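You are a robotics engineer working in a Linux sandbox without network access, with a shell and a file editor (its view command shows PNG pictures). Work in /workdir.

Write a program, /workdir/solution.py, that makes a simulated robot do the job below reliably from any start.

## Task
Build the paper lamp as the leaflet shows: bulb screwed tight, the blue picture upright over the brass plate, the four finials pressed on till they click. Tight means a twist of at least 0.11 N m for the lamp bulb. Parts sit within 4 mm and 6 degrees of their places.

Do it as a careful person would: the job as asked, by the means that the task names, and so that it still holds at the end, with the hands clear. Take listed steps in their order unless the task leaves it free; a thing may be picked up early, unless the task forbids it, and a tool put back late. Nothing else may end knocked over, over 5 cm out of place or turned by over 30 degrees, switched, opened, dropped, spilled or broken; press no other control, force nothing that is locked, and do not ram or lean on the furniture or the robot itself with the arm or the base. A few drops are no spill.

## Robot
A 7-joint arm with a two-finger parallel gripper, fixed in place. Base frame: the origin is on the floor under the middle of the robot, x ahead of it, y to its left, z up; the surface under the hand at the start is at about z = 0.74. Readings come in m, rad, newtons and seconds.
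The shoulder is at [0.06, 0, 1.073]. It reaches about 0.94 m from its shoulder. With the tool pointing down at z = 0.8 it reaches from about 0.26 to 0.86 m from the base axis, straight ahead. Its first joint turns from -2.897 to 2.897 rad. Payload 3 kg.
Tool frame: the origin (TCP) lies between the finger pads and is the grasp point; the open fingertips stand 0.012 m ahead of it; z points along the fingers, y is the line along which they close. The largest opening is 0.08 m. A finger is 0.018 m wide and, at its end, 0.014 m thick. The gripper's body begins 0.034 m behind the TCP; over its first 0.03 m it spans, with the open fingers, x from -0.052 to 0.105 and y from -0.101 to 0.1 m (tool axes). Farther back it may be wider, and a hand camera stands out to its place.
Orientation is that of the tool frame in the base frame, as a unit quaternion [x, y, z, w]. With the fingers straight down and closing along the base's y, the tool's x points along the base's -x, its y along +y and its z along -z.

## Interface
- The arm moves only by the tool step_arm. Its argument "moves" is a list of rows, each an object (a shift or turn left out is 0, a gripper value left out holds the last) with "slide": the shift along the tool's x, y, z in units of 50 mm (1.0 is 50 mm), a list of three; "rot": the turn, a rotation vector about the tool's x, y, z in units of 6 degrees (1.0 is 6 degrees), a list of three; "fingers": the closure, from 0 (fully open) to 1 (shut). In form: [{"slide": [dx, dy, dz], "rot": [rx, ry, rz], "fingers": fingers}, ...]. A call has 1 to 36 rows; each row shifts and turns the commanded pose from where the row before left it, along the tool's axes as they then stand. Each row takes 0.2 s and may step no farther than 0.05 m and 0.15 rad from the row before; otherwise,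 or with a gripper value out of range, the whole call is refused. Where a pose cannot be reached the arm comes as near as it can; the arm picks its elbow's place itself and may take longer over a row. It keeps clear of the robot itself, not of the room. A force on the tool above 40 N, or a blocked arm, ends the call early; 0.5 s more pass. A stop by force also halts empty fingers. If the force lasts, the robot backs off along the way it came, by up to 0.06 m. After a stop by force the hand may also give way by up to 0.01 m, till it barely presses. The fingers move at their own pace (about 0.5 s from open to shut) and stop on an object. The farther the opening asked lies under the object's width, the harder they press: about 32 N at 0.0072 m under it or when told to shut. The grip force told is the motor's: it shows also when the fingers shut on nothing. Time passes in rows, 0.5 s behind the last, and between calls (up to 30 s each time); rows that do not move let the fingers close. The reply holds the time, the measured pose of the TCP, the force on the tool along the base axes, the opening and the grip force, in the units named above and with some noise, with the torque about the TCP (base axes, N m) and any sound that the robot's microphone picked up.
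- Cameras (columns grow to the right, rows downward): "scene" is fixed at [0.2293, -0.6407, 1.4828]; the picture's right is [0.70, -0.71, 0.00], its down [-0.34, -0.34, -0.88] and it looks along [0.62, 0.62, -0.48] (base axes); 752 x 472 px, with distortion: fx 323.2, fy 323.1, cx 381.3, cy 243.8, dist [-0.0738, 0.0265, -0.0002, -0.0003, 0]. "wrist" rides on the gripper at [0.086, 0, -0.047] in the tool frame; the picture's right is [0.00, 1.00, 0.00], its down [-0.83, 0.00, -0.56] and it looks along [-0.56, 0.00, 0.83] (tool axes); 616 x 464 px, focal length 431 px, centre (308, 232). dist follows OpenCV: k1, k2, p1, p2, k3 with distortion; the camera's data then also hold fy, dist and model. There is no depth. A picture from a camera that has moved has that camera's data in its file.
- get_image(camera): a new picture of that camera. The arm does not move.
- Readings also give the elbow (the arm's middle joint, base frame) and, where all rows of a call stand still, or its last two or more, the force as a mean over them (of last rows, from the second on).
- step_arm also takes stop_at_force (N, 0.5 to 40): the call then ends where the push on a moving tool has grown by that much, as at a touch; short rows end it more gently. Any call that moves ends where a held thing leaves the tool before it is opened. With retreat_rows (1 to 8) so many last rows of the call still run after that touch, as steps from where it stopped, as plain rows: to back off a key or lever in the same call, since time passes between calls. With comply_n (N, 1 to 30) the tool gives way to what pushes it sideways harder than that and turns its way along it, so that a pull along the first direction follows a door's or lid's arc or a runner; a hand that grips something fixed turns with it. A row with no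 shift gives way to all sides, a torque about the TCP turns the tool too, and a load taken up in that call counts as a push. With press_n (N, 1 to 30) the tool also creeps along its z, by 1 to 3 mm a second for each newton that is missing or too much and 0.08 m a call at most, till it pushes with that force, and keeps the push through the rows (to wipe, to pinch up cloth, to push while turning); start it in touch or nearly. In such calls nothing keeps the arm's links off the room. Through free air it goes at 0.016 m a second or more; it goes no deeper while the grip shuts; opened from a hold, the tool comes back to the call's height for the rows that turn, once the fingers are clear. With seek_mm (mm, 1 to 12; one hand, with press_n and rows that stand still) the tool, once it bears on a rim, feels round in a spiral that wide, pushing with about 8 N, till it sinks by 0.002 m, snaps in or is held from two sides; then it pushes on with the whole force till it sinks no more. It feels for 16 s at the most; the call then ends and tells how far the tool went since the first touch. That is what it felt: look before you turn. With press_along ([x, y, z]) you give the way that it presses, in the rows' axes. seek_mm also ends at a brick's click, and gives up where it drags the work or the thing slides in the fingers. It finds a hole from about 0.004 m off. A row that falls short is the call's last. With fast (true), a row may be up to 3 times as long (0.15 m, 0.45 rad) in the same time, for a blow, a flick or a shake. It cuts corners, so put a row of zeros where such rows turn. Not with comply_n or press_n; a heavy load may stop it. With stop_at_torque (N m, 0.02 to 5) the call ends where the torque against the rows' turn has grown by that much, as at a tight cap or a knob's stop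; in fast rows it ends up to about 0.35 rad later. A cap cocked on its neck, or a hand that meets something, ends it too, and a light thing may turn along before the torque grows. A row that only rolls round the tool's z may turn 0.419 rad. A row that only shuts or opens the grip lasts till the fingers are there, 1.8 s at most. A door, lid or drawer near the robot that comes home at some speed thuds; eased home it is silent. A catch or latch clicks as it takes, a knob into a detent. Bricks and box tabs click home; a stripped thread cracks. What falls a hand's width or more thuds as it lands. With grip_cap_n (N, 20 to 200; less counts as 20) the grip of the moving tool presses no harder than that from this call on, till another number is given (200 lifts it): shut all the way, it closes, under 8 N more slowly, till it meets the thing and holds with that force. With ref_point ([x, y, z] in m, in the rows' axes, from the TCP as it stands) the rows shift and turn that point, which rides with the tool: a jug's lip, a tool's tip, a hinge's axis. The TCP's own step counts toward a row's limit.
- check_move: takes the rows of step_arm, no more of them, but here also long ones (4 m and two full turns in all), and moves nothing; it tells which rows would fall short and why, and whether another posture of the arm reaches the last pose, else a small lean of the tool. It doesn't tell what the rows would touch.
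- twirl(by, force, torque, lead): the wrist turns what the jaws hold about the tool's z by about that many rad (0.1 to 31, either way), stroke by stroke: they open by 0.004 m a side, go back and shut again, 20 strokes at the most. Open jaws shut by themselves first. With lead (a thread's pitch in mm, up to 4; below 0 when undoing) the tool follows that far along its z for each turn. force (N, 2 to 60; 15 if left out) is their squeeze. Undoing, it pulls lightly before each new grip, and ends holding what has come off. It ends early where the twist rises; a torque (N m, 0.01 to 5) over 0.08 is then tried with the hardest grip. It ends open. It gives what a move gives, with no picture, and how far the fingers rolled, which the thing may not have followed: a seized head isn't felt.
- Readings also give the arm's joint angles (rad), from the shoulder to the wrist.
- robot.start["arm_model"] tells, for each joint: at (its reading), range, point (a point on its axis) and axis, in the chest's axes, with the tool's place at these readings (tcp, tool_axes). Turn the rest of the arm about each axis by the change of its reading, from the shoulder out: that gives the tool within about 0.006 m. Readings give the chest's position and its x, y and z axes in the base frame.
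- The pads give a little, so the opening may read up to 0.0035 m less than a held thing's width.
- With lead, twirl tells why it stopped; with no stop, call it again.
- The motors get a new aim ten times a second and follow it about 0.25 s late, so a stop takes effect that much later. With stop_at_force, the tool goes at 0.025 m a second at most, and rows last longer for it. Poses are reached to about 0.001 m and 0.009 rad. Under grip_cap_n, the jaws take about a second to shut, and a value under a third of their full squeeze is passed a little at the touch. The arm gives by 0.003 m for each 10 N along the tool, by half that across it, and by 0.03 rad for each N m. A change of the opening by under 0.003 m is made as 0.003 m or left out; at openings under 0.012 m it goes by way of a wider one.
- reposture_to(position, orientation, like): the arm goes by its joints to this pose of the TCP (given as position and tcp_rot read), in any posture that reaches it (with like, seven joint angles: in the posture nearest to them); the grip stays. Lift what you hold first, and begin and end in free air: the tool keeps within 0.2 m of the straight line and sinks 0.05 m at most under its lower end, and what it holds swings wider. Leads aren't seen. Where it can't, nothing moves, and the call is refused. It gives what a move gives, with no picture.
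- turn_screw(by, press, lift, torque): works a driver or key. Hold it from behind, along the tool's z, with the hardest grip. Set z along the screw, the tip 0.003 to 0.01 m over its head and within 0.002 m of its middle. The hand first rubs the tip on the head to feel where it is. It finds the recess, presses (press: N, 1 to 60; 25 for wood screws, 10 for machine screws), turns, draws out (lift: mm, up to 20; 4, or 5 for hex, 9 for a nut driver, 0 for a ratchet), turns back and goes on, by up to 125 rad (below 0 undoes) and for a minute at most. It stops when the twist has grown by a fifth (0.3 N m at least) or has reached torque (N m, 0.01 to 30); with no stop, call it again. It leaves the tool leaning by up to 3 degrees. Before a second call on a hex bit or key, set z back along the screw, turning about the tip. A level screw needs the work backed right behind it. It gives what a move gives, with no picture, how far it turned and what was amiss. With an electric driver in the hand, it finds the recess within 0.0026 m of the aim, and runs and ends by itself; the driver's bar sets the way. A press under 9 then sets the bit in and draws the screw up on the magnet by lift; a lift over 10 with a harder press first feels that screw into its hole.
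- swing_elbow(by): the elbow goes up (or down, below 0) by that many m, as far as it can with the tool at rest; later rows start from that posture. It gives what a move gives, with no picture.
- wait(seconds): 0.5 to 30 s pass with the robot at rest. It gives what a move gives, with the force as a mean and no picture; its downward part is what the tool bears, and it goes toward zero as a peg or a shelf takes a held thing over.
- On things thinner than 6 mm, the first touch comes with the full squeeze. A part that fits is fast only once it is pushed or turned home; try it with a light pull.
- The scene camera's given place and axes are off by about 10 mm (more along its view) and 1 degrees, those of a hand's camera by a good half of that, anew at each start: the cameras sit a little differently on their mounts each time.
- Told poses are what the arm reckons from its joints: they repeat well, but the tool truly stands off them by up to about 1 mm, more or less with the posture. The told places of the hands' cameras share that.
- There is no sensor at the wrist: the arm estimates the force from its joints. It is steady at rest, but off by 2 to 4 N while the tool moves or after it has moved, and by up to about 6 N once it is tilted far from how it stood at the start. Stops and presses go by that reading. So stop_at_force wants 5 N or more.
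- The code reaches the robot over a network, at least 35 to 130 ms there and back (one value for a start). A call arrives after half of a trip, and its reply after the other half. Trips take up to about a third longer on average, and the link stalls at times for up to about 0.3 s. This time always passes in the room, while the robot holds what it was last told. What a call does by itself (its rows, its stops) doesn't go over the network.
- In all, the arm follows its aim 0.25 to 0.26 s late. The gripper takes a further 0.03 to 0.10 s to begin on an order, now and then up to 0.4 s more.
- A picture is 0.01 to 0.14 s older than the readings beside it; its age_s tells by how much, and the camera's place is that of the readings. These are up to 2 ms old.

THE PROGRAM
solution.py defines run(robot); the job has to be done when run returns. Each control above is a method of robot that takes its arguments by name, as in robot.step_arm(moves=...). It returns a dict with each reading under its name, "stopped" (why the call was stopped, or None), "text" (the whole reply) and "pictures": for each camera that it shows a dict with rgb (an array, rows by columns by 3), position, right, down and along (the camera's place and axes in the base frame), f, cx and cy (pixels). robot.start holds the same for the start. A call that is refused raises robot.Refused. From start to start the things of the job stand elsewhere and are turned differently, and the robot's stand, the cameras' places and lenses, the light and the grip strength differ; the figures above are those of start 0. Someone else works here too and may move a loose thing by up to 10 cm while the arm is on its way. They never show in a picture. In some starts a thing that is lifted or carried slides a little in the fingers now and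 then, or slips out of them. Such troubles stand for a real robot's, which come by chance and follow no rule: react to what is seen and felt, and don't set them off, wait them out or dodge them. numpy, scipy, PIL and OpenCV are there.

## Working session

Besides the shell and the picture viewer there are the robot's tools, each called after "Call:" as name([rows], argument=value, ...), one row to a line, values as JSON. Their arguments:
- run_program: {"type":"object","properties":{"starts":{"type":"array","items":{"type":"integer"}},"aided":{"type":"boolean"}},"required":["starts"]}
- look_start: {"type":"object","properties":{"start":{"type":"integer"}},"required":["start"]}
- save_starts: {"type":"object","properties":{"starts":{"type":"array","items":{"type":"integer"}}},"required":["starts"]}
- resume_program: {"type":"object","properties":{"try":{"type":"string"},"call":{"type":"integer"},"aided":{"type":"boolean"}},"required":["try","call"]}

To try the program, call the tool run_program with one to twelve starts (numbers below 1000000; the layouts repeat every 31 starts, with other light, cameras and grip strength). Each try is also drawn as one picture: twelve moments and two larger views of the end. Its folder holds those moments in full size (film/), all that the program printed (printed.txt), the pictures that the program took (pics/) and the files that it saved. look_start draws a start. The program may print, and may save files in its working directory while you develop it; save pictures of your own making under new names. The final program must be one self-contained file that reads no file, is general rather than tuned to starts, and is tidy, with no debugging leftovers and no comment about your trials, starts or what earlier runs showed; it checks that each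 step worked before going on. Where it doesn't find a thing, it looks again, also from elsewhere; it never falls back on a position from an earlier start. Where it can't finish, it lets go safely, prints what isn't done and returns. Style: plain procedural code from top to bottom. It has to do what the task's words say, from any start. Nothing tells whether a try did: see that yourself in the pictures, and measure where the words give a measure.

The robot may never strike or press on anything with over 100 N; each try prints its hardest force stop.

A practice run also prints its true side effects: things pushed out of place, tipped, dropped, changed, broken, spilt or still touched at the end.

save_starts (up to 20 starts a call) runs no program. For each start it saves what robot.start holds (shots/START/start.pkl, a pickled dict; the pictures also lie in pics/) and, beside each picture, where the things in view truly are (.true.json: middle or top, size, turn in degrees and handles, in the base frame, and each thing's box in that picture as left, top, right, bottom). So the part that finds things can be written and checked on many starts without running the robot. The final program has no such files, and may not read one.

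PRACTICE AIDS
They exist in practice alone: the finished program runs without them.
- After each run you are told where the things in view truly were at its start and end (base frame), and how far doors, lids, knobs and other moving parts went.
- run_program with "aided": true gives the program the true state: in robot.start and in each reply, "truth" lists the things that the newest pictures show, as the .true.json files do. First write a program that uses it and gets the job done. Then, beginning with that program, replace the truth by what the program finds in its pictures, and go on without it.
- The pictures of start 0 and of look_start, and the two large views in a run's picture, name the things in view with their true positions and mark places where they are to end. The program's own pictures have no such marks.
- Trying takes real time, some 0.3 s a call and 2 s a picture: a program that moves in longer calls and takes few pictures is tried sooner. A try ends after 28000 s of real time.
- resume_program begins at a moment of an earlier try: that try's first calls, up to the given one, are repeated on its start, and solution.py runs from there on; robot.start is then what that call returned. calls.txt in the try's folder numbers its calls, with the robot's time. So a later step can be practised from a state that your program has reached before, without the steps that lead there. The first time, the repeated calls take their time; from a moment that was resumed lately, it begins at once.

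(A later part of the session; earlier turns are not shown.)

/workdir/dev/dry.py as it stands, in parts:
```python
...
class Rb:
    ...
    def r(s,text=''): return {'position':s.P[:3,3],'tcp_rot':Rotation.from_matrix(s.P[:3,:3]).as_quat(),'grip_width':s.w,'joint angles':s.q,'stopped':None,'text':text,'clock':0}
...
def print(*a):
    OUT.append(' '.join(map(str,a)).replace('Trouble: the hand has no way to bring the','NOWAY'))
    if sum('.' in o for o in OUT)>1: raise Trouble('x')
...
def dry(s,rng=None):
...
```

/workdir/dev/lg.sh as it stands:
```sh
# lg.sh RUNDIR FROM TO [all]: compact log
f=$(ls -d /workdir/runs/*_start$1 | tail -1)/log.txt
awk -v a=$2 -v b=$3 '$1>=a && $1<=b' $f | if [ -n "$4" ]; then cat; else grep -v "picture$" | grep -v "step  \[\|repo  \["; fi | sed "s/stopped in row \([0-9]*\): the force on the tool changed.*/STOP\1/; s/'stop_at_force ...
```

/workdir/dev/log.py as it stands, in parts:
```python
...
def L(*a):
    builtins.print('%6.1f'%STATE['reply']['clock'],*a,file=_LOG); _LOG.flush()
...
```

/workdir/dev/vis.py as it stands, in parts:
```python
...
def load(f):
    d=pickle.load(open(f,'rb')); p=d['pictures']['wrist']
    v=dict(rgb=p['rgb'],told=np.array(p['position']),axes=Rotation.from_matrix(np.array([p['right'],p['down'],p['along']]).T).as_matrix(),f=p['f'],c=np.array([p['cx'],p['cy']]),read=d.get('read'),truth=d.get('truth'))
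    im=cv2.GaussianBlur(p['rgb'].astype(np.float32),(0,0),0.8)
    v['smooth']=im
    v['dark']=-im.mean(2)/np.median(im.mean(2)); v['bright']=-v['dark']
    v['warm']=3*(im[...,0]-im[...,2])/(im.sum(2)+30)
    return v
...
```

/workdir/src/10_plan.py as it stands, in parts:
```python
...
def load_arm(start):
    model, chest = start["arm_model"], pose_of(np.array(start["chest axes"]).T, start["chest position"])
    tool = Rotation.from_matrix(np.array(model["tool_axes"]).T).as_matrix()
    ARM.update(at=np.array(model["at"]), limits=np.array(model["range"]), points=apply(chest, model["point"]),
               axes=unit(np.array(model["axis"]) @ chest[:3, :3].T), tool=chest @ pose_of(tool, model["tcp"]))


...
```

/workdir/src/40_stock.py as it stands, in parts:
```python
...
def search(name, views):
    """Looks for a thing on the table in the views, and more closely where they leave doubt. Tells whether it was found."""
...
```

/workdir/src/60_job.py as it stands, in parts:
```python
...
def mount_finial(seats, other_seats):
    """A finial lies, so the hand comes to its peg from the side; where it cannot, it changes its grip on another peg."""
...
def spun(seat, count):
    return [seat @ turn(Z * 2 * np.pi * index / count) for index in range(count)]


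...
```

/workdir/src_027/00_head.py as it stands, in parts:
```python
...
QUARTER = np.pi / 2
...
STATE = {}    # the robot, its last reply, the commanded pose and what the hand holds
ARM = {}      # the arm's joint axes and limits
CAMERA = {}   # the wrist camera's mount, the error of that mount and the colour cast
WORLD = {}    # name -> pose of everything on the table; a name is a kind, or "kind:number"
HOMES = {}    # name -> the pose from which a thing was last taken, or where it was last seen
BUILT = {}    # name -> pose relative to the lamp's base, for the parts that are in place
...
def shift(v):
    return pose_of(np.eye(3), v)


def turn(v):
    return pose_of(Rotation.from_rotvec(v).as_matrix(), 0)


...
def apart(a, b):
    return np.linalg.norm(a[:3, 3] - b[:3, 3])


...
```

Call:
run_program(starts=[358,362,389,349,350,351,352,353,354,355,356,357], aided=false)

```text
start 358: the program ran to its end; ended at 1097 s after 586 calls; force stops 0; side effects: none; picture: runs/030_start358/film.png
truly, at the start (base frame, m): paper lamp base middle [0.77, 0.195, 0.767], turned 102.0 degrees; lamp post middle [0.75, 0.515, 0.847], turned 0.0 degrees; lamp post middle [0.75, 0.465, 0.847], turned -90.0 degrees; lamp post middle [0.75, 0.415, 0.847], turned 90.0 degrees; lamp post middle [0.75, 0.365, 0.847], turned 180.0 degrees; white lattice panel middle [0.763, -0.12, 0.825], turned -90.0 degrees; white lattice panel middle [0.713, -0.12, 0.825], turned -90.0 degrees; white lattice panel middle [0.667, -0.12, 0.825], turned -90.0 degrees; blue picture panel middle [0.613, -0.12, 0.825], turned -90.0 degrees; lamp top frame middle [0.613, 0.454, 0.769], turned 62.0 degrees; lamp bulb middle [0.891, -0.158, 0.755], turned -16.0 degrees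; brass finial middle [0.478, 0.401, 0.749], turned -48.0 degrees; brass finial middle [0.759, 0.02, 0.749], turned 152.0 degrees; brass finial middle [0.731, -0.029, 0.749], turned 47.0 degrees; brass finial middle [0.644, 0.046, 0.749], turned -4.0 degrees
truly, at the end (base frame, m): paper lamp base middle [0.706, 0.186, 0.767], turned 100.0 degrees; lamp post middle [0.657, 0.117, 0.858], turned 11.0 degrees; lamp post middle [0.636, 0.235, 0.857], turned -80.0 degrees; lamp post middle [0.775, 0.138, 0.857], turned 100.0 degrees; lamp post middle [0.754, 0.256, 0.858], turned -170.0 degrees; white lattice panel middle [0.695, 0.245, 0.853], turned -170.0 degrees; white lattice panel middle [0.716, 0.128, 0.853], turned 10.0 degrees; white lattice panel middle [0.646, 0.175, 0.853], turned -80.0 degrees; blue picture panel middle [0.765, 0.198, 0.853], turned 100.0 degrees; lamp top frame middle [0.705, 0.187, 0.963], turned 100.0 degrees; brass finial middle [0.754, 0.256, 0.962], turned -33.0 degrees; brass finial middle [0.775, 0.138, 0.962], turned -49.0 degrees; brass finial middle [0.636, 0.235, 0.962], turned 148.0 degrees; brass finial middle [0.657, 0.117, 0.962], turned -113.0 degrees
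219 Trouble: the hand cannot get at the bulb.
247 Trouble: the hand cannot get at the bulb.
1097 The lamp is built.

start 362: the program ran to its end; ended at 359 s after 206 calls; force stops 0; side effects: none; picture: runs/030_start362/film.png
truly, at the start (base frame, m): paper lamp base middle [0.83, -0.027, 0.767], turned -102.0 degrees; lamp post middle [0.8, 0.415, 0.847], turned 0.0 degrees; lamp post middle [0.8, 0.365, 0.847], turned -90.0 degrees; lamp post middle [0.8, 0.315, 0.847], turned 90.0 degrees; lamp post middle [0.8, 0.265, 0.847], turned 180.0 degrees; white lattice panel middle [0.813, -0.22, 0.825], turned -90.0 degrees; white lattice panel middle [0.763, -0.22, 0.825], turned -90.0 degrees; white lattice panel middle [0.717, -0.22, 0.825], turned -90.0 degrees; blue picture panel middle [0.663, -0.22, 0.825], turned -90.0 degrees; lamp top frame middle [0.629, 0.412, 0.769], turned 158.0 degrees; lamp bulb middle [0.926, -0.18, 0.755], turned -22.0 degrees; brass finial middle [0.851, 0.12, 0.749], turned 57.0 degrees; brass finial middle [0.761, 0.157, 0.749], turned -9.0 degrees; brass finial middle [0.567, 0.241, 0.749], turned -114.0 degrees; brass finial middle [0.598, -0.187, 0.749], turned -174.0 degrees
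truly, at the end (base frame, m): lamp post middle [0.8, 0.415, 0.847], turned 0.0 degrees; lamp post middle [0.8, 0.365, 0.847], turned -90.0 degrees; lamp post middle [0.8, 0.315, 0.847], turned 90.0 degrees; lamp post middle [0.8, 0.265, 0.847], turned 180.0 degrees; white lattice panel middle [0.813, -0.22, 0.825], turned -90.0 degrees; white lattice panel middle [0.763, -0.22, 0.825], turned -90.0 degrees; lamp top frame middle [0.629, 0.412, 0.769], turned 158.0 degrees; brass finial middle [0.627, 0.269, 0.749], turned -136.0 degrees; brass finial middle [0.559, 0.315, 0.749], turned 106.0 degrees; brass finial middle [0.567, 0.241, 0.749], turned -114.0 degrees; brass finial middle [0.598, -0.187, 0.749], turned -174.0 degrees
157 Trouble: the hand cannot get at the bulb.
188 Trouble: the hand cannot get at the bulb.
220 Trouble: the hand cannot get at the bulb.
252 Trouble: the hand cannot get at the bulb.
286 Trouble: the hand cannot get at the bulb.
350 Trouble: the hand cannot get at the bulb.
359 Not done: the bulb is not in place; the post 0 is not in place; the post 1 is not in place; the post 2 is not in place; the post 3 is not in place; the panel 0 is not in place; the panel 1 is not in place; the panel 2 is not in place; the panel 3 is not in place; the frame is not in place; the finial 0 is not in place; the finial 1 is not in place; the finial 2 is not in place; the finial 3 is not in place; the bulb is not tight.

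start 389: the program ran to its end; ended at 1013 s after 546 calls; force stops 0; side effects: none; picture: runs/030_start389/film.png
truly, at the start (base frame, m): paper lamp base middle [0.77, 0.195, 0.767], turned 102.0 degrees; lamp post middle [0.75, 0.515, 0.847], turned 0.0 degrees; lamp post middle [0.75, 0.465, 0.847], turned -90.0 degrees; lamp post middle [0.75, 0.415, 0.847], turned 90.0 degrees; lamp post middle [0.75, 0.365, 0.847], turned 180.0 degrees; white lattice panel middle [0.763, -0.12, 0.825], turned -90.0 degrees; white lattice panel middle [0.713, -0.12, 0.825], turned -90.0 degrees; white lattice panel middle [0.667, -0.12, 0.825], turned -90.0 degrees; blue picture panel middle [0.613, -0.12, 0.825], turned -90.0 degrees; lamp top frame middle [0.613, 0.454, 0.769], turned 62.0 degrees; lamp bulb middle [0.891, -0.158, 0.755], turned -16.0 degrees; brass finial middle [0.478, 0.401, 0.749], turned -48.0 degrees; brass finial middle [0.759, 0.02, 0.749], turned 152.0 degrees; brass finial middle [0.731, -0.029, 0.749], turned 47.0 degrees; brass finial middle [0.644, 0.046, 0.749], turned -4.0 degrees
truly, at the end (base frame, m): paper lamp base middle [0.703, 0.196, 0.767], turned 102.0 degrees; lamp post middle [0.657, 0.125, 0.857], turned 13.0 degrees; lamp post middle [0.632, 0.242, 0.858], turned -78.0 degrees; lamp post middle [0.775, 0.15, 0.858], turned 102.0 degrees; lamp post middle [0.749, 0.267, 0.857], turned -167.0 degrees; white lattice panel middle [0.691, 0.254, 0.853], turned -168.0 degrees; white lattice panel middle [0.717, 0.137, 0.853], turned 12.0 degrees; white lattice panel middle [0.644, 0.184, 0.853], turned -78.0 degrees; blue picture panel middle [0.762, 0.208, 0.853], turned 102.0 degrees; lamp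 top frame middle [0.703, 0.196, 0.963], turned 103.0 degrees; brass finial middle [0.749, 0.267, 0.962], turned -36.0 degrees; brass finial middle [0.631, 0.243, 0.962], turned 95.0 degrees; brass finial middle [0.657, 0.125, 0.962], turned -82.0 degrees; brass finial middle [0.775, 0.15, 0.962], turned -62.0 degrees
1013 The lamp is built.

start 349: the program ran to its end; ended at 1315 s after 756 calls; force stops 0; side effects: none; picture: runs/030_start349/film.png
truly, at the start (base frame, m): paper lamp base middle [0.542, 0.212, 0.767], turned 77.0 degrees; lamp post middle [0.65, 0.515, 0.847], turned 0.0 degrees; lamp post middle [0.65, 0.465, 0.847], turned -90.0 degrees; lamp post middle [0.65, 0.415, 0.847], turned 90.0 degrees; lamp post middle [0.65, 0.365, 0.847], turned 180.0 degrees; white lattice panel middle [0.663, -0.12, 0.825], turned -90.0 degrees; white lattice panel middle [0.613, -0.12, 0.825], turned -90.0 degrees; white lattice panel middle [0.567, -0.12, 0.825], turned -90.0 degrees; blue picture panel middle [0.513, -0.12, 0.825], turned -90.0 degrees; lamp top frame middle [0.516, 0.529, 0.769], turned 124.0 degrees; lamp bulb middle [0.4, 0.061, 0.755], turned -16.0 degrees; brass finial middle [0.513, -0.006, 0.749], turned 104.0 degrees; brass finial middle [0.554, 0.377, 0.749], turned 139.0 degrees; brass finial middle [0.699, 0.353, 0.749], turned -171.0 degrees; brass finial middle [0.702, 0.028, 0.749], turned -99.0 degrees
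truly, at the end (base frame, m): paper lamp base middle [0.525, 0.179, 0.767], turned 76.0 degrees; lamp post middle [0.453, 0.134, 0.857], turned -13.0 degrees; lamp post middle [0.481, 0.252, 0.858], turned -104.0 degrees; lamp post middle [0.57, 0.106, 0.858], turned 76.0 degrees; lamp post middle [0.598, 0.223, 0.857], turned 166.0 degrees; white lattice panel middle [0.54, 0.237, 0.853], turned 166.0 degrees; white lattice panel middle [0.512, 0.12, 0.853], turned -14.0 degrees; white lattice panel middle [0.467, 0.193, 0.853], turned -103.0 degrees; blue picture panel middle [0.583, 0.164, 0.853], turned 77.0 degrees; lamp top frame middle [0.525, 0.179, 0.963], turned 76.0 degrees; brass finial middle [0.57, 0.106, 0.962], turned -95.0 degrees; brass finial middle [0.598, 0.223, 0.962], turned -44.0 degrees; brass finial middle [0.453, 0.134, 0.962], turned -91.0 degrees; brass finial middle [0.715, 0.032, 0.749], turned -9.0 degrees; paper lamp leaflet middle [0.902, 0.293, 0.873], turned -93.0 degrees
870 Trouble: the robot finds no way to swing its arm.
955 Trouble: the robot finds no way to swing its arm.
1041 Trouble: the robot finds no way to swing its arm.
1124 Trouble: the robot finds no way to swing its arm.
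1208 Trouble: the robot finds no way to swing its arm.
1290 Trouble: the robot finds no way to swing its arm.
1315 Not done: the finial 0 is not in place.

start 350: the program ran to its end; ended at 1023 s after 539 calls; force stops 0; side effects: none; picture: runs/030_start350/film.png
truly, at the start (base frame, m): paper lamp base middle [0.65, 0.125, 0.767], turned 96.0 degrees; lamp post middle [0.75, 0.415, 0.847], turned 0.0 degrees; lamp post middle [0.75, 0.365, 0.847], turned -90.0 degrees; lamp post middle [0.75, 0.315, 0.847], turned 90.0 degrees; lamp post middle [0.75, 0.265, 0.847], turned 180.0 degrees; white lattice panel middle [0.763, -0.22, 0.825], turned -90.0 degrees; white lattice panel middle [0.713, -0.22, 0.825], turned -90.0 degrees; white lattice panel middle [0.667, -0.22, 0.825], turned -90.0 degrees; blue picture panel middle [0.613, -0.22, 0.825], turned -90.0 degrees; lamp top frame middle [0.576, 0.449, 0.769], turned -129.0 degrees; lamp bulb middle [0.532, -0.207, 0.755], turned 83.0 degrees; brass finial middle [0.663, 0.281, 0.749], turned 40.0 degrees; brass finial middle [0.775, 0.07, 0.749], turned 142.0 degrees; brass finial middle [0.499, 0.149, 0.749], turned -110.0 degrees; brass finial middle [0.54, 0.261, 0.749], turned -58.0 degrees
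truly, at the end (base frame, m): paper lamp base middle [0.65, 0.124, 0.767], turned 96.0 degrees; lamp post middle [0.597, 0.058, 0.857], turned 7.0 degrees; lamp post middle [0.584, 0.178, 0.858], turned -83.0 degrees; lamp post middle [0.716, 0.071, 0.858], turned 97.0 degrees; lamp post middle [0.703, 0.19, 0.857], turned -174.0 degrees; white lattice panel middle [0.644, 0.184, 0.853], turned -175.0 degrees; white lattice panel middle [0.591, 0.117, 0.853], turned -84.0 degrees; white lattice panel middle [0.656, 0.064, 0.853], turned 6.0 degrees; blue picture panel middle [0.71, 0.131, 0.853], turned 96.0 degrees; lamp top frame middle [0.649, 0.125, 0.963], turned -84.0 degrees; brass finial middle [0.584, 0.178, 0.962], turned 87.0 degrees; brass finial middle [0.703, 0.19, 0.962], turned 72.0 degrees; brass finial middle [0.597, 0.058, 0.962], turned -91.0 degrees; brass finial middle [0.716, 0.071, 0.962], turned -70.0 degrees
187 Trouble: the bulb has moved.
1022 The lamp is built.

start 351: the program ran to its end; ended at 871 s after 447 calls; force stops 0; side effects: none; picture: runs/030_start351/film.png
truly, at the start (base frame, m): paper lamp base middle [0.663, 0.157, 0.767], turned 14.0 degrees; lamp post middle [0.7, 0.465, 0.847], turned 0.0 degrees; lamp post middle [0.7, 0.415, 0.847], turned -90.0 degrees; lamp post middle [0.7, 0.365, 0.847], turned 90.0 degrees; lamp post middle [0.7, 0.315, 0.847], turned 180.0 degrees; white lattice panel middle [0.713, -0.17, 0.825], turned -90.0 degrees; white lattice panel middle [0.663, -0.17, 0.825], turned -90.0 degrees; white lattice panel middle [0.617, -0.17, 0.825], turned -90.0 degrees; blue picture panel middle [0.563, -0.17, 0.825], turned -90.0 degrees; lamp top frame middle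 [0.546, 0.461, 0.769], turned 133.0 degrees; lamp bulb middle [0.497, -0.193, 0.755], turned -36.0 degrees; brass finial middle [0.489, 0.153, 0.749], turned -1.0 degrees; brass finial middle [0.561, -0.046, 0.749], turned 63.0 degrees; brass finial middle [0.603, 0.315, 0.749], turned -91.0 degrees; brass finial middle [0.522, -0.114, 0.749], turned -118.0 degrees
truly, at the end (base frame, m): paper lamp base middle [0.662, 0.157, 0.767], turned 14.0 degrees; lamp post middle [0.619, 0.084, 0.858], turned 14.0 degrees; lamp post middle [0.59, 0.2, 0.857], turned -76.0 degrees; lamp post middle [0.735, 0.113, 0.857], turned 104.0 degrees; lamp post middle [0.707, 0.229, 0.858], turned -166.0 degrees; white lattice panel middle [0.721, 0.171, 0.853], turned 104.0 degrees; white lattice panel middle [0.647, 0.215, 0.853], turned -166.0 degrees; white lattice panel middle [0.604, 0.141, 0.853], turned -76.0 degrees; blue picture panel middle [0.677, 0.098, 0.853], turned 14.0 degrees; lamp top frame middle [0.662, 0.157, 0.963], turned 14.0 degrees; lamp bulb middle [0.662, 0.157, 0.807], turned 109.0 degrees; brass finial middle [0.735, 0.113, 0.962], turned -81.0 degrees; brass finial middle [0.707, 0.23, 0.962], turned 102.0 degrees; brass finial middle [0.619, 0.084, 0.962], turned -93.0 degrees; brass finial middle [0.59, 0.2, 0.962], turned 158.0 degrees; paper lamp leaflet middle [0.924, 0.125, 0.873], turned -91.0 degrees
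871 The lamp is built.

start 352: the program ran to its end; ended at 798 s after 421 calls; force stops 0; side effects: none; picture: runs/030_start352/film.png
truly, at the start (base frame, m): paper lamp base middle [0.661, -0.007, 0.767], turned -6.0 degrees; lamp post middle [0.65, 0.465, 0.847], turned 0.0 degrees; lamp post middle [0.65, 0.415, 0.847], turned -90.0 degrees; lamp post middle [0.65, 0.365, 0.847], turned 90.0 degrees; lamp post middle [0.65, 0.315, 0.847], turned 180.0 degrees; white lattice panel middle [0.663, -0.17, 0.825], turned -90.0 degrees; white lattice panel middle [0.613, -0.17, 0.825], turned -90.0 degrees; white lattice panel middle [0.567, -0.17, 0.825], turned -90.0 degrees; blue picture panel middle [0.513, -0.17, 0.825], turned -90.0 degrees; lamp top frame middle [0.488, 0.545, 0.769], turned -84.0 degrees; lamp bulb middle [0.687, 0.171, 0.755], turned 85.0 degrees; brass finial middle [0.586, 0.172, 0.749], turned -115.0 degrees; brass finial middle [0.438, -0.14, 0.749], turned 115.0 degrees; brass finial middle [0.473, -0.025, 0.749], turned 68.0 degrees; brass finial middle [0.582, 0.273, 0.749], turned -45.0 degrees
truly, at the end (base frame, m): paper lamp base middle [0.654, 0.022, 0.767], turned 1.0 degrees; lamp post middle [0.593, 0.081, 0.857], turned -89.0 degrees; lamp post middle [0.596, -0.039, 0.858], turned 1.0 degrees; lamp post middle [0.715, -0.036, 0.857], turned 91.0 degrees; lamp post middle [0.713, 0.084, 0.858], turned -179.0 degrees; white lattice panel middle [0.714, 0.024, 0.853], turned 91.0 degrees; white lattice panel middle [0.653, 0.082, 0.853], turned -179.0 degrees; white lattice panel middle [0.595, 0.021, 0.853], turned -89.0 degrees; blue picture panel middle [0.656, -0.038, 0.853],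 turned 1.0 degrees; lamp top frame middle [0.654, 0.023, 0.963], turned -179.0 degrees; brass finial middle [0.715, -0.036, 0.962], turned -87.0 degrees; brass finial middle [0.596, -0.039, 0.962], turned -114.0 degrees; brass finial middle [0.593, 0.081, 0.962], turned 143.0 degrees; brass finial middle [0.713, 0.084, 0.962], turned 92.0 degrees; paper lamp leaflet middle [0.883, 0.159, 0.873], turned -89.0 degrees
798 The lamp is built.

start 353: the program ran to its end; ended at 816 s after 460 calls; force stops 0; side effects: none; picture: runs/030_start353/film.png
truly, at the start (base frame, m): paper lamp base middle [0.568, 0.064, 0.767], turned 24.0 degrees; lamp post middle [0.65, 0.415, 0.847], turned 0.0 degrees; lamp post middle [0.65, 0.365, 0.847], turned -90.0 degrees; lamp post middle [0.65, 0.315, 0.847], turned 90.0 degrees; lamp post middle [0.65, 0.265, 0.847], turned 180.0 degrees; white lattice panel middle [0.663, -0.22, 0.825], turned -90.0 degrees; white lattice panel middle [0.613, -0.22, 0.825], turned -90.0 degrees; white lattice panel middle [0.567, -0.22, 0.825], turned -90.0 degrees; blue picture panel middle [0.513, -0.22, 0.825], turned -90.0 degrees; lamp top frame middle [0.538, 0.384, 0.769], turned -94.0 degrees; lamp bulb middle [0.672, -0.079, 0.755], turned 121.0 degrees; brass finial middle [0.427, 0.102, 0.749], turned 68.0 degrees; brass finial middle [0.608, -0.089, 0.749], turned -10.0 degrees; brass finial middle [0.423, 0.039, 0.749], turned -122.0 degrees; brass finial middle [0.418, -0.222, 0.749], turned -130.0 degrees
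truly, at the end (base frame, m): paper lamp base middle [0.568, 0.064, 0.767], turned 24.0 degrees; lamp post middle [0.484, 0.092, 0.858], turned -66.0 degrees; lamp post middle [0.603, 0.146, 0.858], turned -156.0 degrees; lamp post middle [0.532, -0.018, 0.858], turned 24.0 degrees; lamp post middle [0.654, 0.037, 0.858], turned 114.0 degrees; white lattice panel middle [0.628, 0.092, 0.853], turned 115.0 degrees; white lattice panel middle [0.545, 0.119, 0.853], turned -156.0 degrees; white lattice panel middle [0.509, 0.037, 0.853], turned -67.0 degrees; blue picture panel middle [0.586, 0.007, 0.86], turned 25.0 degrees; lamp top frame middle [0.538, 0.384, 0.769], turned -94.0 degrees; brass finial middle [0.445, -0.164, 0.749], turned 104.0 degrees; brass finial middle [0.434, 0.236, 0.749], turned 149.0 degrees; brass finial middle [0.506, 0.233, 0.749], turned -63.0 degrees; brass finial middle [0.418, -0.222, 0.749], turned -130.0 degrees
645 Trouble: the panel slipped out of the fingers.
681 Trouble: a part is not to be seen.
713 Trouble: a part is not to be seen.
748 Trouble: a part is not to be seen.
780 Trouble: a part is not to be seen.
813 Trouble: a part is not to be seen.
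816 Not done: the panel 0 is not in place; the frame is not in place; the finial 0 is not in place; the finial 1 is not in place; the finial 2 is not in place; the finial 3 is not in place.

start 354: the program ran to its end; ended at 876 s after 475 calls; force stops 0; side effects: none; picture: runs/030_start354/film.png
truly, at the start (base frame, m): paper lamp base middle [0.728, 0.012, 0.767], turned 81.0 degrees; lamp post middle [0.75, 0.365, 0.847], turned 0.0 degrees; lamp post middle [0.75, 0.315, 0.847], turned -90.0 degrees; lamp post middle [0.75, 0.265, 0.847], turned 90.0 degrees; lamp post middle [0.75, 0.215, 0.847], turned 180.0 degrees; white lattice panel middle [0.763, -0.27, 0.825], turned -90.0 degrees; white lattice panel middle [0.713, -0.27, 0.825], turned -90.0 degrees; white lattice panel middle [0.667, -0.27, 0.825], turned -90.0 degrees; blue picture panel middle [0.613, -0.27, 0.825], turned -90.0 degrees; lamp top frame middle [0.596, 0.26, 0.769], turned -152.0 degrees; lamp bulb middle [0.568, -0.335, 0.755], turned -2.0 degrees; brass finial middle [0.783, 0.161, 0.749], turned -81.0 degrees; brass finial middle [0.526, 0.067, 0.749], turned -121.0 degrees; brass finial middle [0.58, -0.154, 0.749], turned 74.0 degrees; brass finial middle [0.491, 0.125, 0.749], turned -162.0 degrees
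truly, at the end (base frame, m): paper lamp base middle [0.729, 0.012, 0.767], turned 81.0 degrees; lamp post middle [0.66, -0.038, 0.857], turned -9.0 degrees; lamp post middle [0.678, 0.081, 0.858], turned -99.0 degrees; lamp post middle [0.779, -0.057, 0.858], turned 81.0 degrees; lamp post middle [0.797, 0.062, 0.857], turned 171.0 degrees; white lattice panel middle [0.738, 0.07, 0.853], turned 171.0 degrees; white lattice panel middle [0.67, 0.021, 0.853], turned -99.0 degrees; white lattice panel middle [0.72, -0.048, 0.853], turned -9.0 degrees; blue picture panel middle [0.788, 0.002, 0.853], turned 81.0 degrees; lamp top frame middle [0.728, 0.012, 0.963], turned -99.0 degrees; brass finial middle [0.797, 0.062, 0.962], turned -25.0 degrees; brass finial middle [0.66, -0.038, 0.962], turned -119.0 degrees; brass finial middle [0.678, 0.081, 0.962], turned 135.0 degrees; brass finial middle [0.779, -0.057, 0.962], turned -97.0 degrees
876 The lamp is built.

start 355: the program ran to its end; ended at 941 s after 501 calls; force stops 0; side effects: none; picture: runs/030_start355/film.png
truly, at the start (base frame, m): paper lamp base middle [0.658, 0.252, 0.767], turned -98.0 degrees; lamp post middle [0.7, 0.565, 0.847], turned 0.0 degrees; lamp post middle [0.7, 0.515, 0.847], turned -90.0 degrees; lamp post middle [0.7, 0.465, 0.847], turned 90.0 degrees; lamp post middle [0.7, 0.415, 0.847], turned 180.0 degrees; white lattice panel middle [0.713, -0.07, 0.825], turned -90.0 degrees; white lattice panel middle [0.663, -0.07, 0.825], turned -90.0 degrees; white lattice panel middle [0.617, -0.07, 0.825], turned -90.0 degrees; blue picture panel middle [0.563, -0.07, 0.825], turned -90.0 degrees; lamp top frame middle [0.511, 0.582, 0.769], turned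 -170.0 degrees; lamp bulb middle [0.456, 0.234, 0.755], turned 156.0 degrees; brass finial middle [0.582, 0.393, 0.749], turned 136.0 degrees; brass finial middle [0.653, 0.597, 0.749], turned 19.0 degrees; brass finial middle [0.646, 0.408, 0.749], turned 101.0 degrees; brass finial middle [0.706, 0.123, 0.749], turned -112.0 degrees
truly, at the end (base frame, m): paper lamp base middle [0.657, 0.252, 0.767], turned -99.0 degrees; lamp post middle [0.588, 0.202, 0.858], turned -9.0 degrees; lamp post middle [0.607, 0.32, 0.857], turned -99.0 degrees; lamp post middle [0.707, 0.183, 0.857], turned 81.0 degrees; lamp post middle [0.725, 0.302, 0.858], turned 172.0 degrees; white lattice panel middle [0.716, 0.243, 0.853], turned 81.0 degrees; white lattice panel middle [0.666, 0.311, 0.853], turned 171.0 degrees; white lattice panel middle [0.647, 0.192, 0.853], turned -9.0 degrees; blue picture panel middle [0.597, 0.261, 0.853], turned -99.0 degrees; lamp top frame middle [0.657, 0.252, 0.963], turned 81.0 degrees; brass finial middle [0.588, 0.202, 0.962], turned -88.0 degrees; brass finial middle [0.707, 0.183, 0.962], turned -99.0 degrees; brass finial middle [0.607, 0.32, 0.962], turned 97.0 degrees; brass finial middle [0.726, 0.302, 0.962], turned -73.0 degrees
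941 The lamp is built.

start 356: the program ran to its end; ended at 843 s after 436 calls; force stops 0; side effects: none; picture: runs/030_start356/film.png
truly, at the start (base frame, m): paper lamp base middle [0.65, 0.153, 0.767], turned 4.0 degrees; lamp post middle [0.7, 0.515, 0.847], turned 0.0 degrees; lamp post middle [0.7, 0.465, 0.847], turned -90.0 degrees; lamp post middle [0.7, 0.415, 0.847], turned 90.0 degrees; lamp post middle [0.7, 0.365, 0.847], turned 180.0 degrees; white lattice panel middle [0.713, -0.12, 0.825], turned -90.0 degrees; white lattice panel middle [0.663, -0.12, 0.825], turned -90.0 degrees; white lattice panel middle [0.617, -0.12, 0.825], turned -90.0 degrees; blue picture panel middle [0.563, -0.12, 0.825], turned -90.0 degrees; lamp top frame middle [0.565, 0.459, 0.769], turned -77.0 degrees; lamp bulb middle [0.777, -0.027, 0.755], turned -107.0 degrees; brass finial middle [0.576, -0.029, 0.749], turned -157.0 degrees; brass finial middle [0.774, 0.333, 0.749], turned 172.0 degrees; brass finial middle [0.505, 0.163, 0.749], turned -30.0 degrees; brass finial middle [0.498, 0.095, 0.749], turned -119.0 degrees
truly, at the end (base frame, m): paper lamp base middle [0.65, 0.153, 0.767], turned 4.0 degrees; lamp post middle [0.594, 0.089, 0.858], turned 4.0 degrees; lamp post middle [0.587, 0.209, 0.857], turned -86.0 degrees; lamp post middle [0.714, 0.097, 0.857], turned 94.0 degrees; lamp post middle [0.706, 0.217, 0.858], turned -176.0 degrees; white lattice panel middle [0.71, 0.158, 0.853], turned 94.0 degrees; white lattice panel middle [0.647, 0.213, 0.853], turned -176.0 degrees; white lattice panel middle [0.591, 0.149, 0.853], turned -86.0 degrees; blue picture panel middle [0.654, 0.093, 0.853], turned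 4.0 degrees; lamp top frame middle [0.65, 0.153, 0.963], turned -176.0 degrees; brass finial middle [0.587, 0.209, 0.962], turned 148.0 degrees; brass finial middle [0.706, 0.217, 0.962], turned 115.0 degrees; brass finial middle [0.594, 0.089, 0.962], turned -108.0 degrees; brass finial middle [0.714, 0.097, 0.962], turned -88.0 degrees
842 The lamp is built.

start 357: the program ran to its end; ended at 953 s after 526 calls; force stops 0; side effects: none; picture: runs/030_start357/film.png
truly, at the start (base frame, m): paper lamp base middle [0.559, 0.125, 0.767], turned -2.0 degrees; lamp post middle [0.7, 0.465, 0.847], turned 0.0 degrees; lamp post middle [0.7, 0.415, 0.847], turned -90.0 degrees; lamp post middle [0.7, 0.365, 0.847], turned 90.0 degrees; lamp post middle [0.7, 0.315, 0.847], turned 180.0 degrees; white lattice panel middle [0.713, -0.17, 0.825], turned -90.0 degrees; white lattice panel middle [0.663, -0.17, 0.825], turned -90.0 degrees; white lattice panel middle [0.617, -0.17, 0.825], turned -90.0 degrees; blue picture panel middle [0.563, -0.17, 0.825], turned -90.0 degrees; lamp top frame middle [0.55, 0.42, 0.769], turned -152.0 degrees; lamp bulb middle [0.424, 0.015, 0.755], turned 46.0 degrees; brass finial middle [0.698, 0.235, 0.749], turned -164.0 degrees; brass finial middle [0.67, -0.037, 0.749], turned -99.0 degrees; brass finial middle [0.438, 0.164, 0.749], turned -54.0 degrees; brass finial middle [0.687, 0.163, 0.749], turned 150.0 degrees
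truly, at the end (base frame, m): paper lamp base middle [0.559, 0.125, 0.767], turned -3.0 degrees; lamp post middle [0.497, 0.068, 0.858], turned -3.0 degrees; lamp post middle [0.502, 0.188, 0.857], turned -93.0 degrees; lamp post middle [0.617, 0.062, 0.857], turned 88.0 degrees; lamp post middle [0.622, 0.182, 0.858], turned 177.0 degrees; white lattice panel middle [0.619, 0.123, 0.853], turned 88.0 degrees; white lattice panel middle [0.562, 0.184, 0.853], turned 177.0 degrees; white lattice panel middle [0.499, 0.128, 0.853], turned -93.0 degrees; blue picture panel middle [0.557, 0.065, 0.853], turned -2.0 degrees; lamp top frame middle [0.559, 0.124, 0.963], turned 177.0 degrees; brass finial middle [0.502, 0.188, 0.962], turned 139.0 degrees; brass finial middle [0.496, 0.067, 0.962], turned -126.0 degrees; brass finial middle [0.622, 0.182, 0.962], turned 108.0 degrees; brass finial middle [0.617, 0.062, 0.962], turned -45.0 degrees
743 Trouble: the fingers did not get hold of the finial.
953 The lamp is built.
```

```bash
cd /workdir; bash dev/lg.sh 353 612 648 all | cut -c1-210 | tail -24; echo; bash dev/lg.sh 349 835 872 all | tail -22; echo; grep -n "bulb" runs/030_start362/log.txt | cut -c1-130 | head -20
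```

```text
 617.8 #319 step {saf: 6} [514.9 39.4 916.8] F [-1. -1. 1.] g 4.6 ['STOP14
 621.3 lower rest 0.7
 621.3 #320 step [514.9 39.4 916.8] F [-0. -2. 0.] g 29.4 
 622.3 #321 step [514.7 38.9 977. ] F [-2. -2. 2.] g 29.4 
 623.6 #322 repo [ 480. 64.2 1134.6] F [-1. -1. 2.] g 29.4 
 628.6 #324 picture
 628.6 follow base True [(0.94, 1554)] 
 628.6 sits panel:1 True (0.95, 219)
 628.6 TAKE panel:0 at [ 515.42 -219.42 746.01] lean 0 skew 0 w 30
 628.6 #325 step [ 480. 64.2 1134.5] F [-2. -1. 2.] g 29.4 
 629.9 #326 repo [ 515.7 -220. 958.7] F [-0. -0. 0.] g 29.4 
 632.0 #327 step [ 515.9 -219.2 924.3] F [-0. -2. -0.] g 29.4 
 633.0 #328 step {saf: 10} [ 515.6 -218.9 888.4] F [-1. -1. 1.] g 29.4 
 635.2 #329 step [ 515.6 -218.9 888.5] F [-1. -1. 2.] g 4.6 
 636.2 #330 step [ 515.4 -219.6 929.1] F [-0. -1. 1.] g 4.1 
 637.8 #331 step [ 515.1 -219.3 1159.7] F [ 0. 0. -0.] g 3.8 
 640.3 #332 repo [ 594.2 10.3 1159.6] F [ 0. -1. 4.] g 3.8 
 643.1 #333 step [ 593.7 10. 1107.6] F [ 1. -1. 1.] g 0.0 ['heard: thud', 'stopped in row 2: the held thing left the tool; the commanded pose is now t']
 644.3 #334 step [ 593.8 10.2 1107.4] F [ 1. -1. 1.] g 30.0 
 645.3 PRINT Trouble: the panel slipped out of the fingers.
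 645.3 #335 repo [ 443. 188. 1210.9] F [ 0. -0. 2.] g 30.0 

 840.5 TAKE finial:0 at [706.32 42.47 749. ] lean 30 skew 0 w 34
 840.5 #436 step [581.1 41.6 958.3] F [1. 1. 1.] g 33.4 
 841.5 #437 repo [697.7 -9.3 860.3] F [-0. 1. 1.] g 33.4 
 847.5 #438 step [697.2 -9.1 818. ] F [0. 0. 3.] g 33.4 
 849.9 #440 picture
 849.9 follow finial:0 True [(0.89, 157)] 
 849.9 #441 step [700.8 9.8 787.4] F [0. 0. 2.] g 33.4 
 851.1 #442 step {saf: 10} [703.2 27.4 756.8] F [ 0. -1. 1.] g 33.4 
 853.1 #443 step [703.1 27.4 756.6] F [ 1. -1. 1.] g 17.0 
 854.1 #444 step [703.5 27. 797. ] F [0. 1. 0.] g 17.0 
 855.7 #445 step [ 703.8 27.8 1100.2] F [ 0. 0. -1.] g 17.0 
 859.1 #446 repo [ 653.2 96.6 1100.1] F [-0. -2. 1.] g 17.0 
 860.7 #447 repo [ 589.2 122.7 1099.9] F [-1. -0. 0.] g 17.0 
 862.5 #448 repo [ 554.7 133.1 1100.8] F [-1. 1. 0.] g 17.0 
 864.3 #449 repo [ 537.6 176.1 1099.7] F [-0. 0. 0.] g 17.1 
 865.7 #451 repo [ 511.4 219. 1093.7] F [-0. 1. 0.] g 17.1 
 866.9 #453 repo [ 496.2 238.6 1095.2] F [-1. 0. -1.] g 17.1 
 868.0 #455 repo [ 488.2 247. 1097.5] F [-0. -0. 0.] g 17.1 
 869.1 #457 repo [ 484.5 252. 1098.7] F [0. 0. 0.] g 17.1 
 870.1 PRINT Trouble: the robot finds no way to swing its arm.
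 870.1 PUT DOWN [705.91 44.49 749. ]
 870.1 #459 repo [ 540.8 173.1 1098.7] F [-0. 1. -1.] g 17.1 

31:  49.1 search bulb True [(0.82, 904), (0.66, 747), (0.65, 697)] [ 953.27 -167.12  746.83]
94: 156.7 PRINT Trouble: the hand cannot get at the bulb.
111: 187.9 follow bulb True [(0.87, 194)] 
117: 187.9 PRINT Trouble: the hand cannot get at the bulb.
134: 219.5 follow bulb True [(0.88, 335)] 
140: 219.5 PRINT Trouble: the hand cannot get at the bulb.
157: 252.4 follow bulb True [(0.88, 242)] 
163: 252.4 PRINT Trouble: the hand cannot get at the bulb.
180: 286.3 follow bulb True [(0.9, 290)] 
186: 286.3 PRINT Trouble: the hand cannot get at the bulb.
203: 317.0 follow bulb True [(0.88, 277)] 
229: 349.6 PRINT Trouble: the hand cannot get at the bulb.
231: 359.2 PRINT Not done: the bulb is not in place; the post 0 is not in place; the post 1 is not in place; the post 2 is not in 
```

```bash
cd /workdir && cat > dev/gw2.py <<'E'
import glob,re,sys,collections
import numpy as np
D=collections.defaultdict(list)
for f in sorted(sum((glob.glob(f'runs/{g}_start*/log.txt') for g in sys.argv[1:]),[])):
    T=open(f).read().split(' TAKE ')[1:]
    for t in T:
        k=re.match(r'\w+',t).group(0); L=t.split('\n'); i=next((i for i,l in enumerate(L) if "stop_at_force': 10" in l),None)
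        if i is None: continue
        gs=[];rest='';ld=''
        for l in L[i+1:]:
            m=re.search(r'\] g ([\d.]+)',l)
            if m:
                g=float(m.group(1))
                if gs and g>gs[0]+5: break
                if 'stop_at' in l or 'press' in l: ld+=' '
                if not ld.endswith(' '): gs.append(g)
            m=re.search(r'lower rest (\S+)',l); rest=m.group(1) if m else rest
            m=re.search(r'change (\[.*?\])',l); ld=re.sub(r'\s+',' ',m.group(1))+' ' if m and not ld else ld
        if len(gs)>2:
            c=np.abs(np.array(ld.strip()[1:-1].split(),float)).max() if ld.strip() else 0
            D[k].append(gs[0]-gs[1])
            if k in('panel','post','frame') and (gs[0]-min(gs)>0.25 or c>4 or abs(float(rest or 0))>4): print(f[5:8],f[14:-8],k,gs[:6],'load',c,'rest',rest)
for k,v in D.items(): print(k,len(v),np.percentile(v,[50,90,97,100]))
E
python3 dev/gw2.py '02[5-9]' 030
```

```text
025 219 panel [4.4, 4.0, 4.0, 0.0] load 0 rest 
025 219 panel [4.4, 4.4, 4.4, 4.4, 4.4] load 5.55 rest -4.2
025 232 panel [4.2, 4.2, 4.2, 4.0, 4.0] load 11.74 rest 0.2
025 235 frame [14.0, 14.0, 14.0, 13.6] load 0.19 rest 0.8
027 110 panel [4.6, 4.0, 4.0, 4.0, 4.0] load 0.04 rest 21.3
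027 249 panel [4.7, 4.7, 4.3, 4.7, 4.3] load 0.26 rest 0.5
027 249 panel [4.7, 4.3, 4.3, 4.3, 4.3] load 0.18 rest 0.7
029 310 panel [4.8, 4.8, 4.4, 4.8, 4.4] load 0.17 rest 1.0
029 310 panel [4.8, 4.8, 4.4, 4.4, 4.4] load 0.21 rest 0.8
029 310 panel [4.8, 4.4, 4.4, 4.4, 4.4] load 2.76 rest -1.4
029 310 frame [14.1, 13.7, 13.7, 14.1] load 0.43 rest 0.8
029 313 panel [4.4, 4.6, 4.0, 4.0, 4.0] load 20.06 rest -2.5
029 313 panel [4.4, 5.0, 4.0, 4.0, 4.0] load 17.32 rest -0.1
029 314 panel [4.6, 4.6, 4.6, 4.6, 4.6] load 5.66 rest -4.6
029 315 panel [4.6, 3.9, 3.9, 3.9, 3.9] load 23.97 rest 0.2
029 316 panel [4.4, 4.2, 4.2, 4.2, 4.2] load 15.62 rest 3.9
029 331 post [19.8, 19.8, 19.8, 19.5, 19.8] load 0.01 rest 0.7
030 351 panel [4.6, 4.6, 4.6, 4.6, 4.6] load 5.12 rest -3.8
030 353 panel [4.6, 4.1, 3.8, 3.8, 0.0] load 0 rest 
finial 299 [0.  0.  0.  0.9]
bulb 67 [0. 0. 0. 0.]
post 181 [0. 0. 0. 0.]
panel 180 [0.    0.    0.326 0.7  ]
base 28 [1.15 1.33 1.4  1.4 ]
frame 42 [0.  0.  0.  0.4]
```

```bash
cd /workdir && sed -n 446,459p runs/030_start349/calls.txt | cut -c1-250; cat > dev/t27.py <<'E'
__name__='x'
exec(open('/workdir/dev/dry.py').read())
np.set_printoptions(precision=2)
d='runs/030_start349'; S=pickle.load(open(d+'/stock.pk','rb')); load_arm(S['start']); v=pickle.load(open(d+'/v440.pkl','rb')); st=v['state']
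WORLD.update(st['WORLD']); BUILT.update(st['BUILT']); CAMERA.update(st['CAMERA']); HOMES.update(st['HOMES']); STATE.update(st['STATE'])
rb=Rb(v['read']); rb.w=0.034; STATE.update(robot=rb,reply=rb.r(),aim=rb.P)
corners = [turn(Z * side * QUARTER) @ shift((-0.06, -0.06, 0)) for side in range(4)]
free=[spun(shift(Z * 0.172) @ c, 16) for c in corners if all(apart(shift(Z*0.172)@c,b)>0.01 for b in BUILT.values())]
_sw=Rb.reposture_to
def rp(s,position,orientation,like):
    builtins.print('repo',np.array(position),np.array(like),'z',Rotation.from_quat(orientation).as_matrix()[:,2]); return _sw(s,position,orientation,like)
Rb.reposture_to=rp
mount_finial(free[0],[]); builtins.print(ARM['limits'].T)
E
python3 dev/t27.py
```

```text
446 860.7 s reposture_to
447 862.5 s reposture_to
448 864.3 s reposture_to
449 865.7 s reposture_to
450 866.9 s reposture_to
451 868.0 s reposture_to
452 869.1 s reposture_to
453 870.1 s reposture_to
454 872.6 s reposture_to
455 874.0 s reposture_to
456 875.8 s reposture_to
457 877.5 s reposture_to
458 879.1 s reposture_to
459 881.9 s step_arm
repo [ 0.7  -0.01  0.82] [-0.17  0.65  0.07  1.84  0.73  0.76  1.05] z [ 0.08  0.49 -0.87]
repo [0.65 0.1  1.1 ] [ 0.39  0.28 -0.38  1.62  0.39  1.49  1.56] z [-0.21  0.27 -0.94]
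repo [0.59 0.12 1.1 ] [ 1.01  0.3  -0.88  1.68  0.17  1.64  1.55] z [-0.35 -0.1  -0.93]
repo [0.55 0.13 1.1 ] [ 1.59  0.46 -1.37  1.82 -0.01  1.58  1.46] z [-0.24 -0.49 -0.84]
repo [0.54 0.18 1.1 ] [ 1.95  0.85 -1.63  2.    0.02  1.34  1.36] z [ 0.07 -0.73 -0.68]
repo [0.48 0.26 1.1 ] [ 2.31  1.13 -1.72  2.23  0.07  1.09  1.47] z [ 0.45 -0.74 -0.5 ]
[[-2.86 -1.73 -2.86  0.1  -2.86 -0.58 -3.65]
 [ 2.86  1.73  2.86  3.04  2.86  3.12  2.08]]
```

```bash
cd /workdir && cat > dev/t28.py <<'E'
import glob,pickle,numpy as np
np.set_printoptions(precision=2,suppress=True,linewidth=200)
Q=[];N=[]
for f in glob.glob('runs/0[23][0579]_start*/v*.pkl'):
    if f[5:8] in('020',): continue
    r=pickle.load(open(f,'rb')); Q.append(r['read']['joint angles']); N.append((f,r['state']['load'] and r['state']['load'][0],r['read']['elbow']))
Q=np.array(Q); print(len(Q)); print(np.percentile(Q,[0,0.5,2,50,98,99.5,100],axis=0))
for i in np.argsort(-np.abs(Q[:,2]))[:14]: print(Q[i],N[i])
E
python3 dev/t28.py; grep -c . runs/030_start349/log.txt; for f in runs/0{25,27,29,30}_start*/log.txt; do python3 - $f <<'E'
import re,sys
n=[int(x) for x in re.findall(r'  #(\d+) (?:repo)',open(sys.argv[1]).read())]
L=re.findall(r'  #(\d+) (\w+)',open(sys.argv[1]).read()); k=sum(1 for (a,_),(b,t) in zip(L,L[1:]) if int(b)-int(a)>1 and t!='picture')
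if k: print(sys.argv[1][5:-8],k,end='; ')
E
done
```

```text
3295
[[-0.8  -0.79 -1.45  0.65 -2.07  0.   -3.54]
 [-0.59 -0.78 -0.3   0.86 -1.59  0.11 -3.29]
 [-0.48 -0.78 -0.14  0.99 -1.34  0.27 -3.23]
 [ 0.23  0.15  0.    1.87 -0.    0.96 -0.94]
 [ 0.9   0.91  0.14  2.65  1.22  1.72  1.59]
 [ 1.02  1.06  0.2   2.69  1.61  1.86  1.78]
 [ 1.82  1.24  0.38  2.93  2.15  2.08  1.92]]
[ 1.82  0.87 -1.45  2.24  0.25  0.48  1.09] ('runs/025_start222/v700.pkl', 'finial:2', [0.0769, 0.261, 1.268])
[ 1.43  0.98 -1.15  2.2   0.18  0.41  1.42] ('runs/027_start255/v129.pkl', 'bulb', [0.1739, 0.267, 1.222])
[ 1.4   0.98 -1.14  2.2   0.18  0.39  1.41] ('runs/027_start255/v117.pkl', 'bulb', [0.1809, 0.2649, 1.2219])
[ 1.35  0.9  -1.1   2.15 -0.02  0.53  1.63] ('runs/029_start317/v140.pkl', 'bulb', [0.1921, 0.2471, 1.24])
[ 1.24  0.81 -1.06  1.77 -0.51  0.77  1.77] ('runs/029_start332/v473.pkl', 'finial:2', [0.2119, 0.2199, 1.2611])
[ 0.81  0.95 -0.77  1.81 -0.22  0.41 -1.55] ('runs/030_start356/v052.pkl', None, [0.3019, 0.1719, 1.2089])
[ 1.75  0.78 -0.74  2.11  0.    0.22 -1.9 ] ('runs/030_start355/v462.pkl', None, [0.067, 0.2712, 1.2557])
[ 1.49  0.72 -0.66  2.04 -0.24  0.46 -1.44] ('runs/027_start262/v515.pkl', None, [0.1301, 0.2541, 1.266])
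[ 0.67  0.41 -0.62  2.5  -0.01  0.2   1.16] ('runs/025_start246/v108.pkl', None, [0.2369, 0.0782, 1.3359])
[ 1.18  0.36 -0.52  2.49 -0.19  0.19 -2.  ] ('runs/025_start233/v482.pkl', None, [0.167, 0.148, 1.3439])
[ 0.52  0.39 -0.5   2.47  0.09  0.12 -2.51] ('runs/025_start247/v444.pkl', None, [0.242, 0.0589, 1.3378])
[ 1.03  0.45 -0.41  2.39  0.1   0.13 -2.56] ('runs/025_start221/v063.pkl', None, [0.1938, 0.159, 1.3249])
[ 0.43  0.77 -0.4   1.76 -0.45  0.51 -1.54] ('runs/025_start232/v067.pkl', None, [0.323, 0.0862, 1.2468])
[ 1.    0.45 -0.4   2.39  0.13  0.13 -2.62] ('runs/029_start314/v063.pkl', None, [0.1969, 0.1571, 1.3251])
801
025_start222 5; 029_start331 1; 030_start349 30; 030_start356 1; 
```

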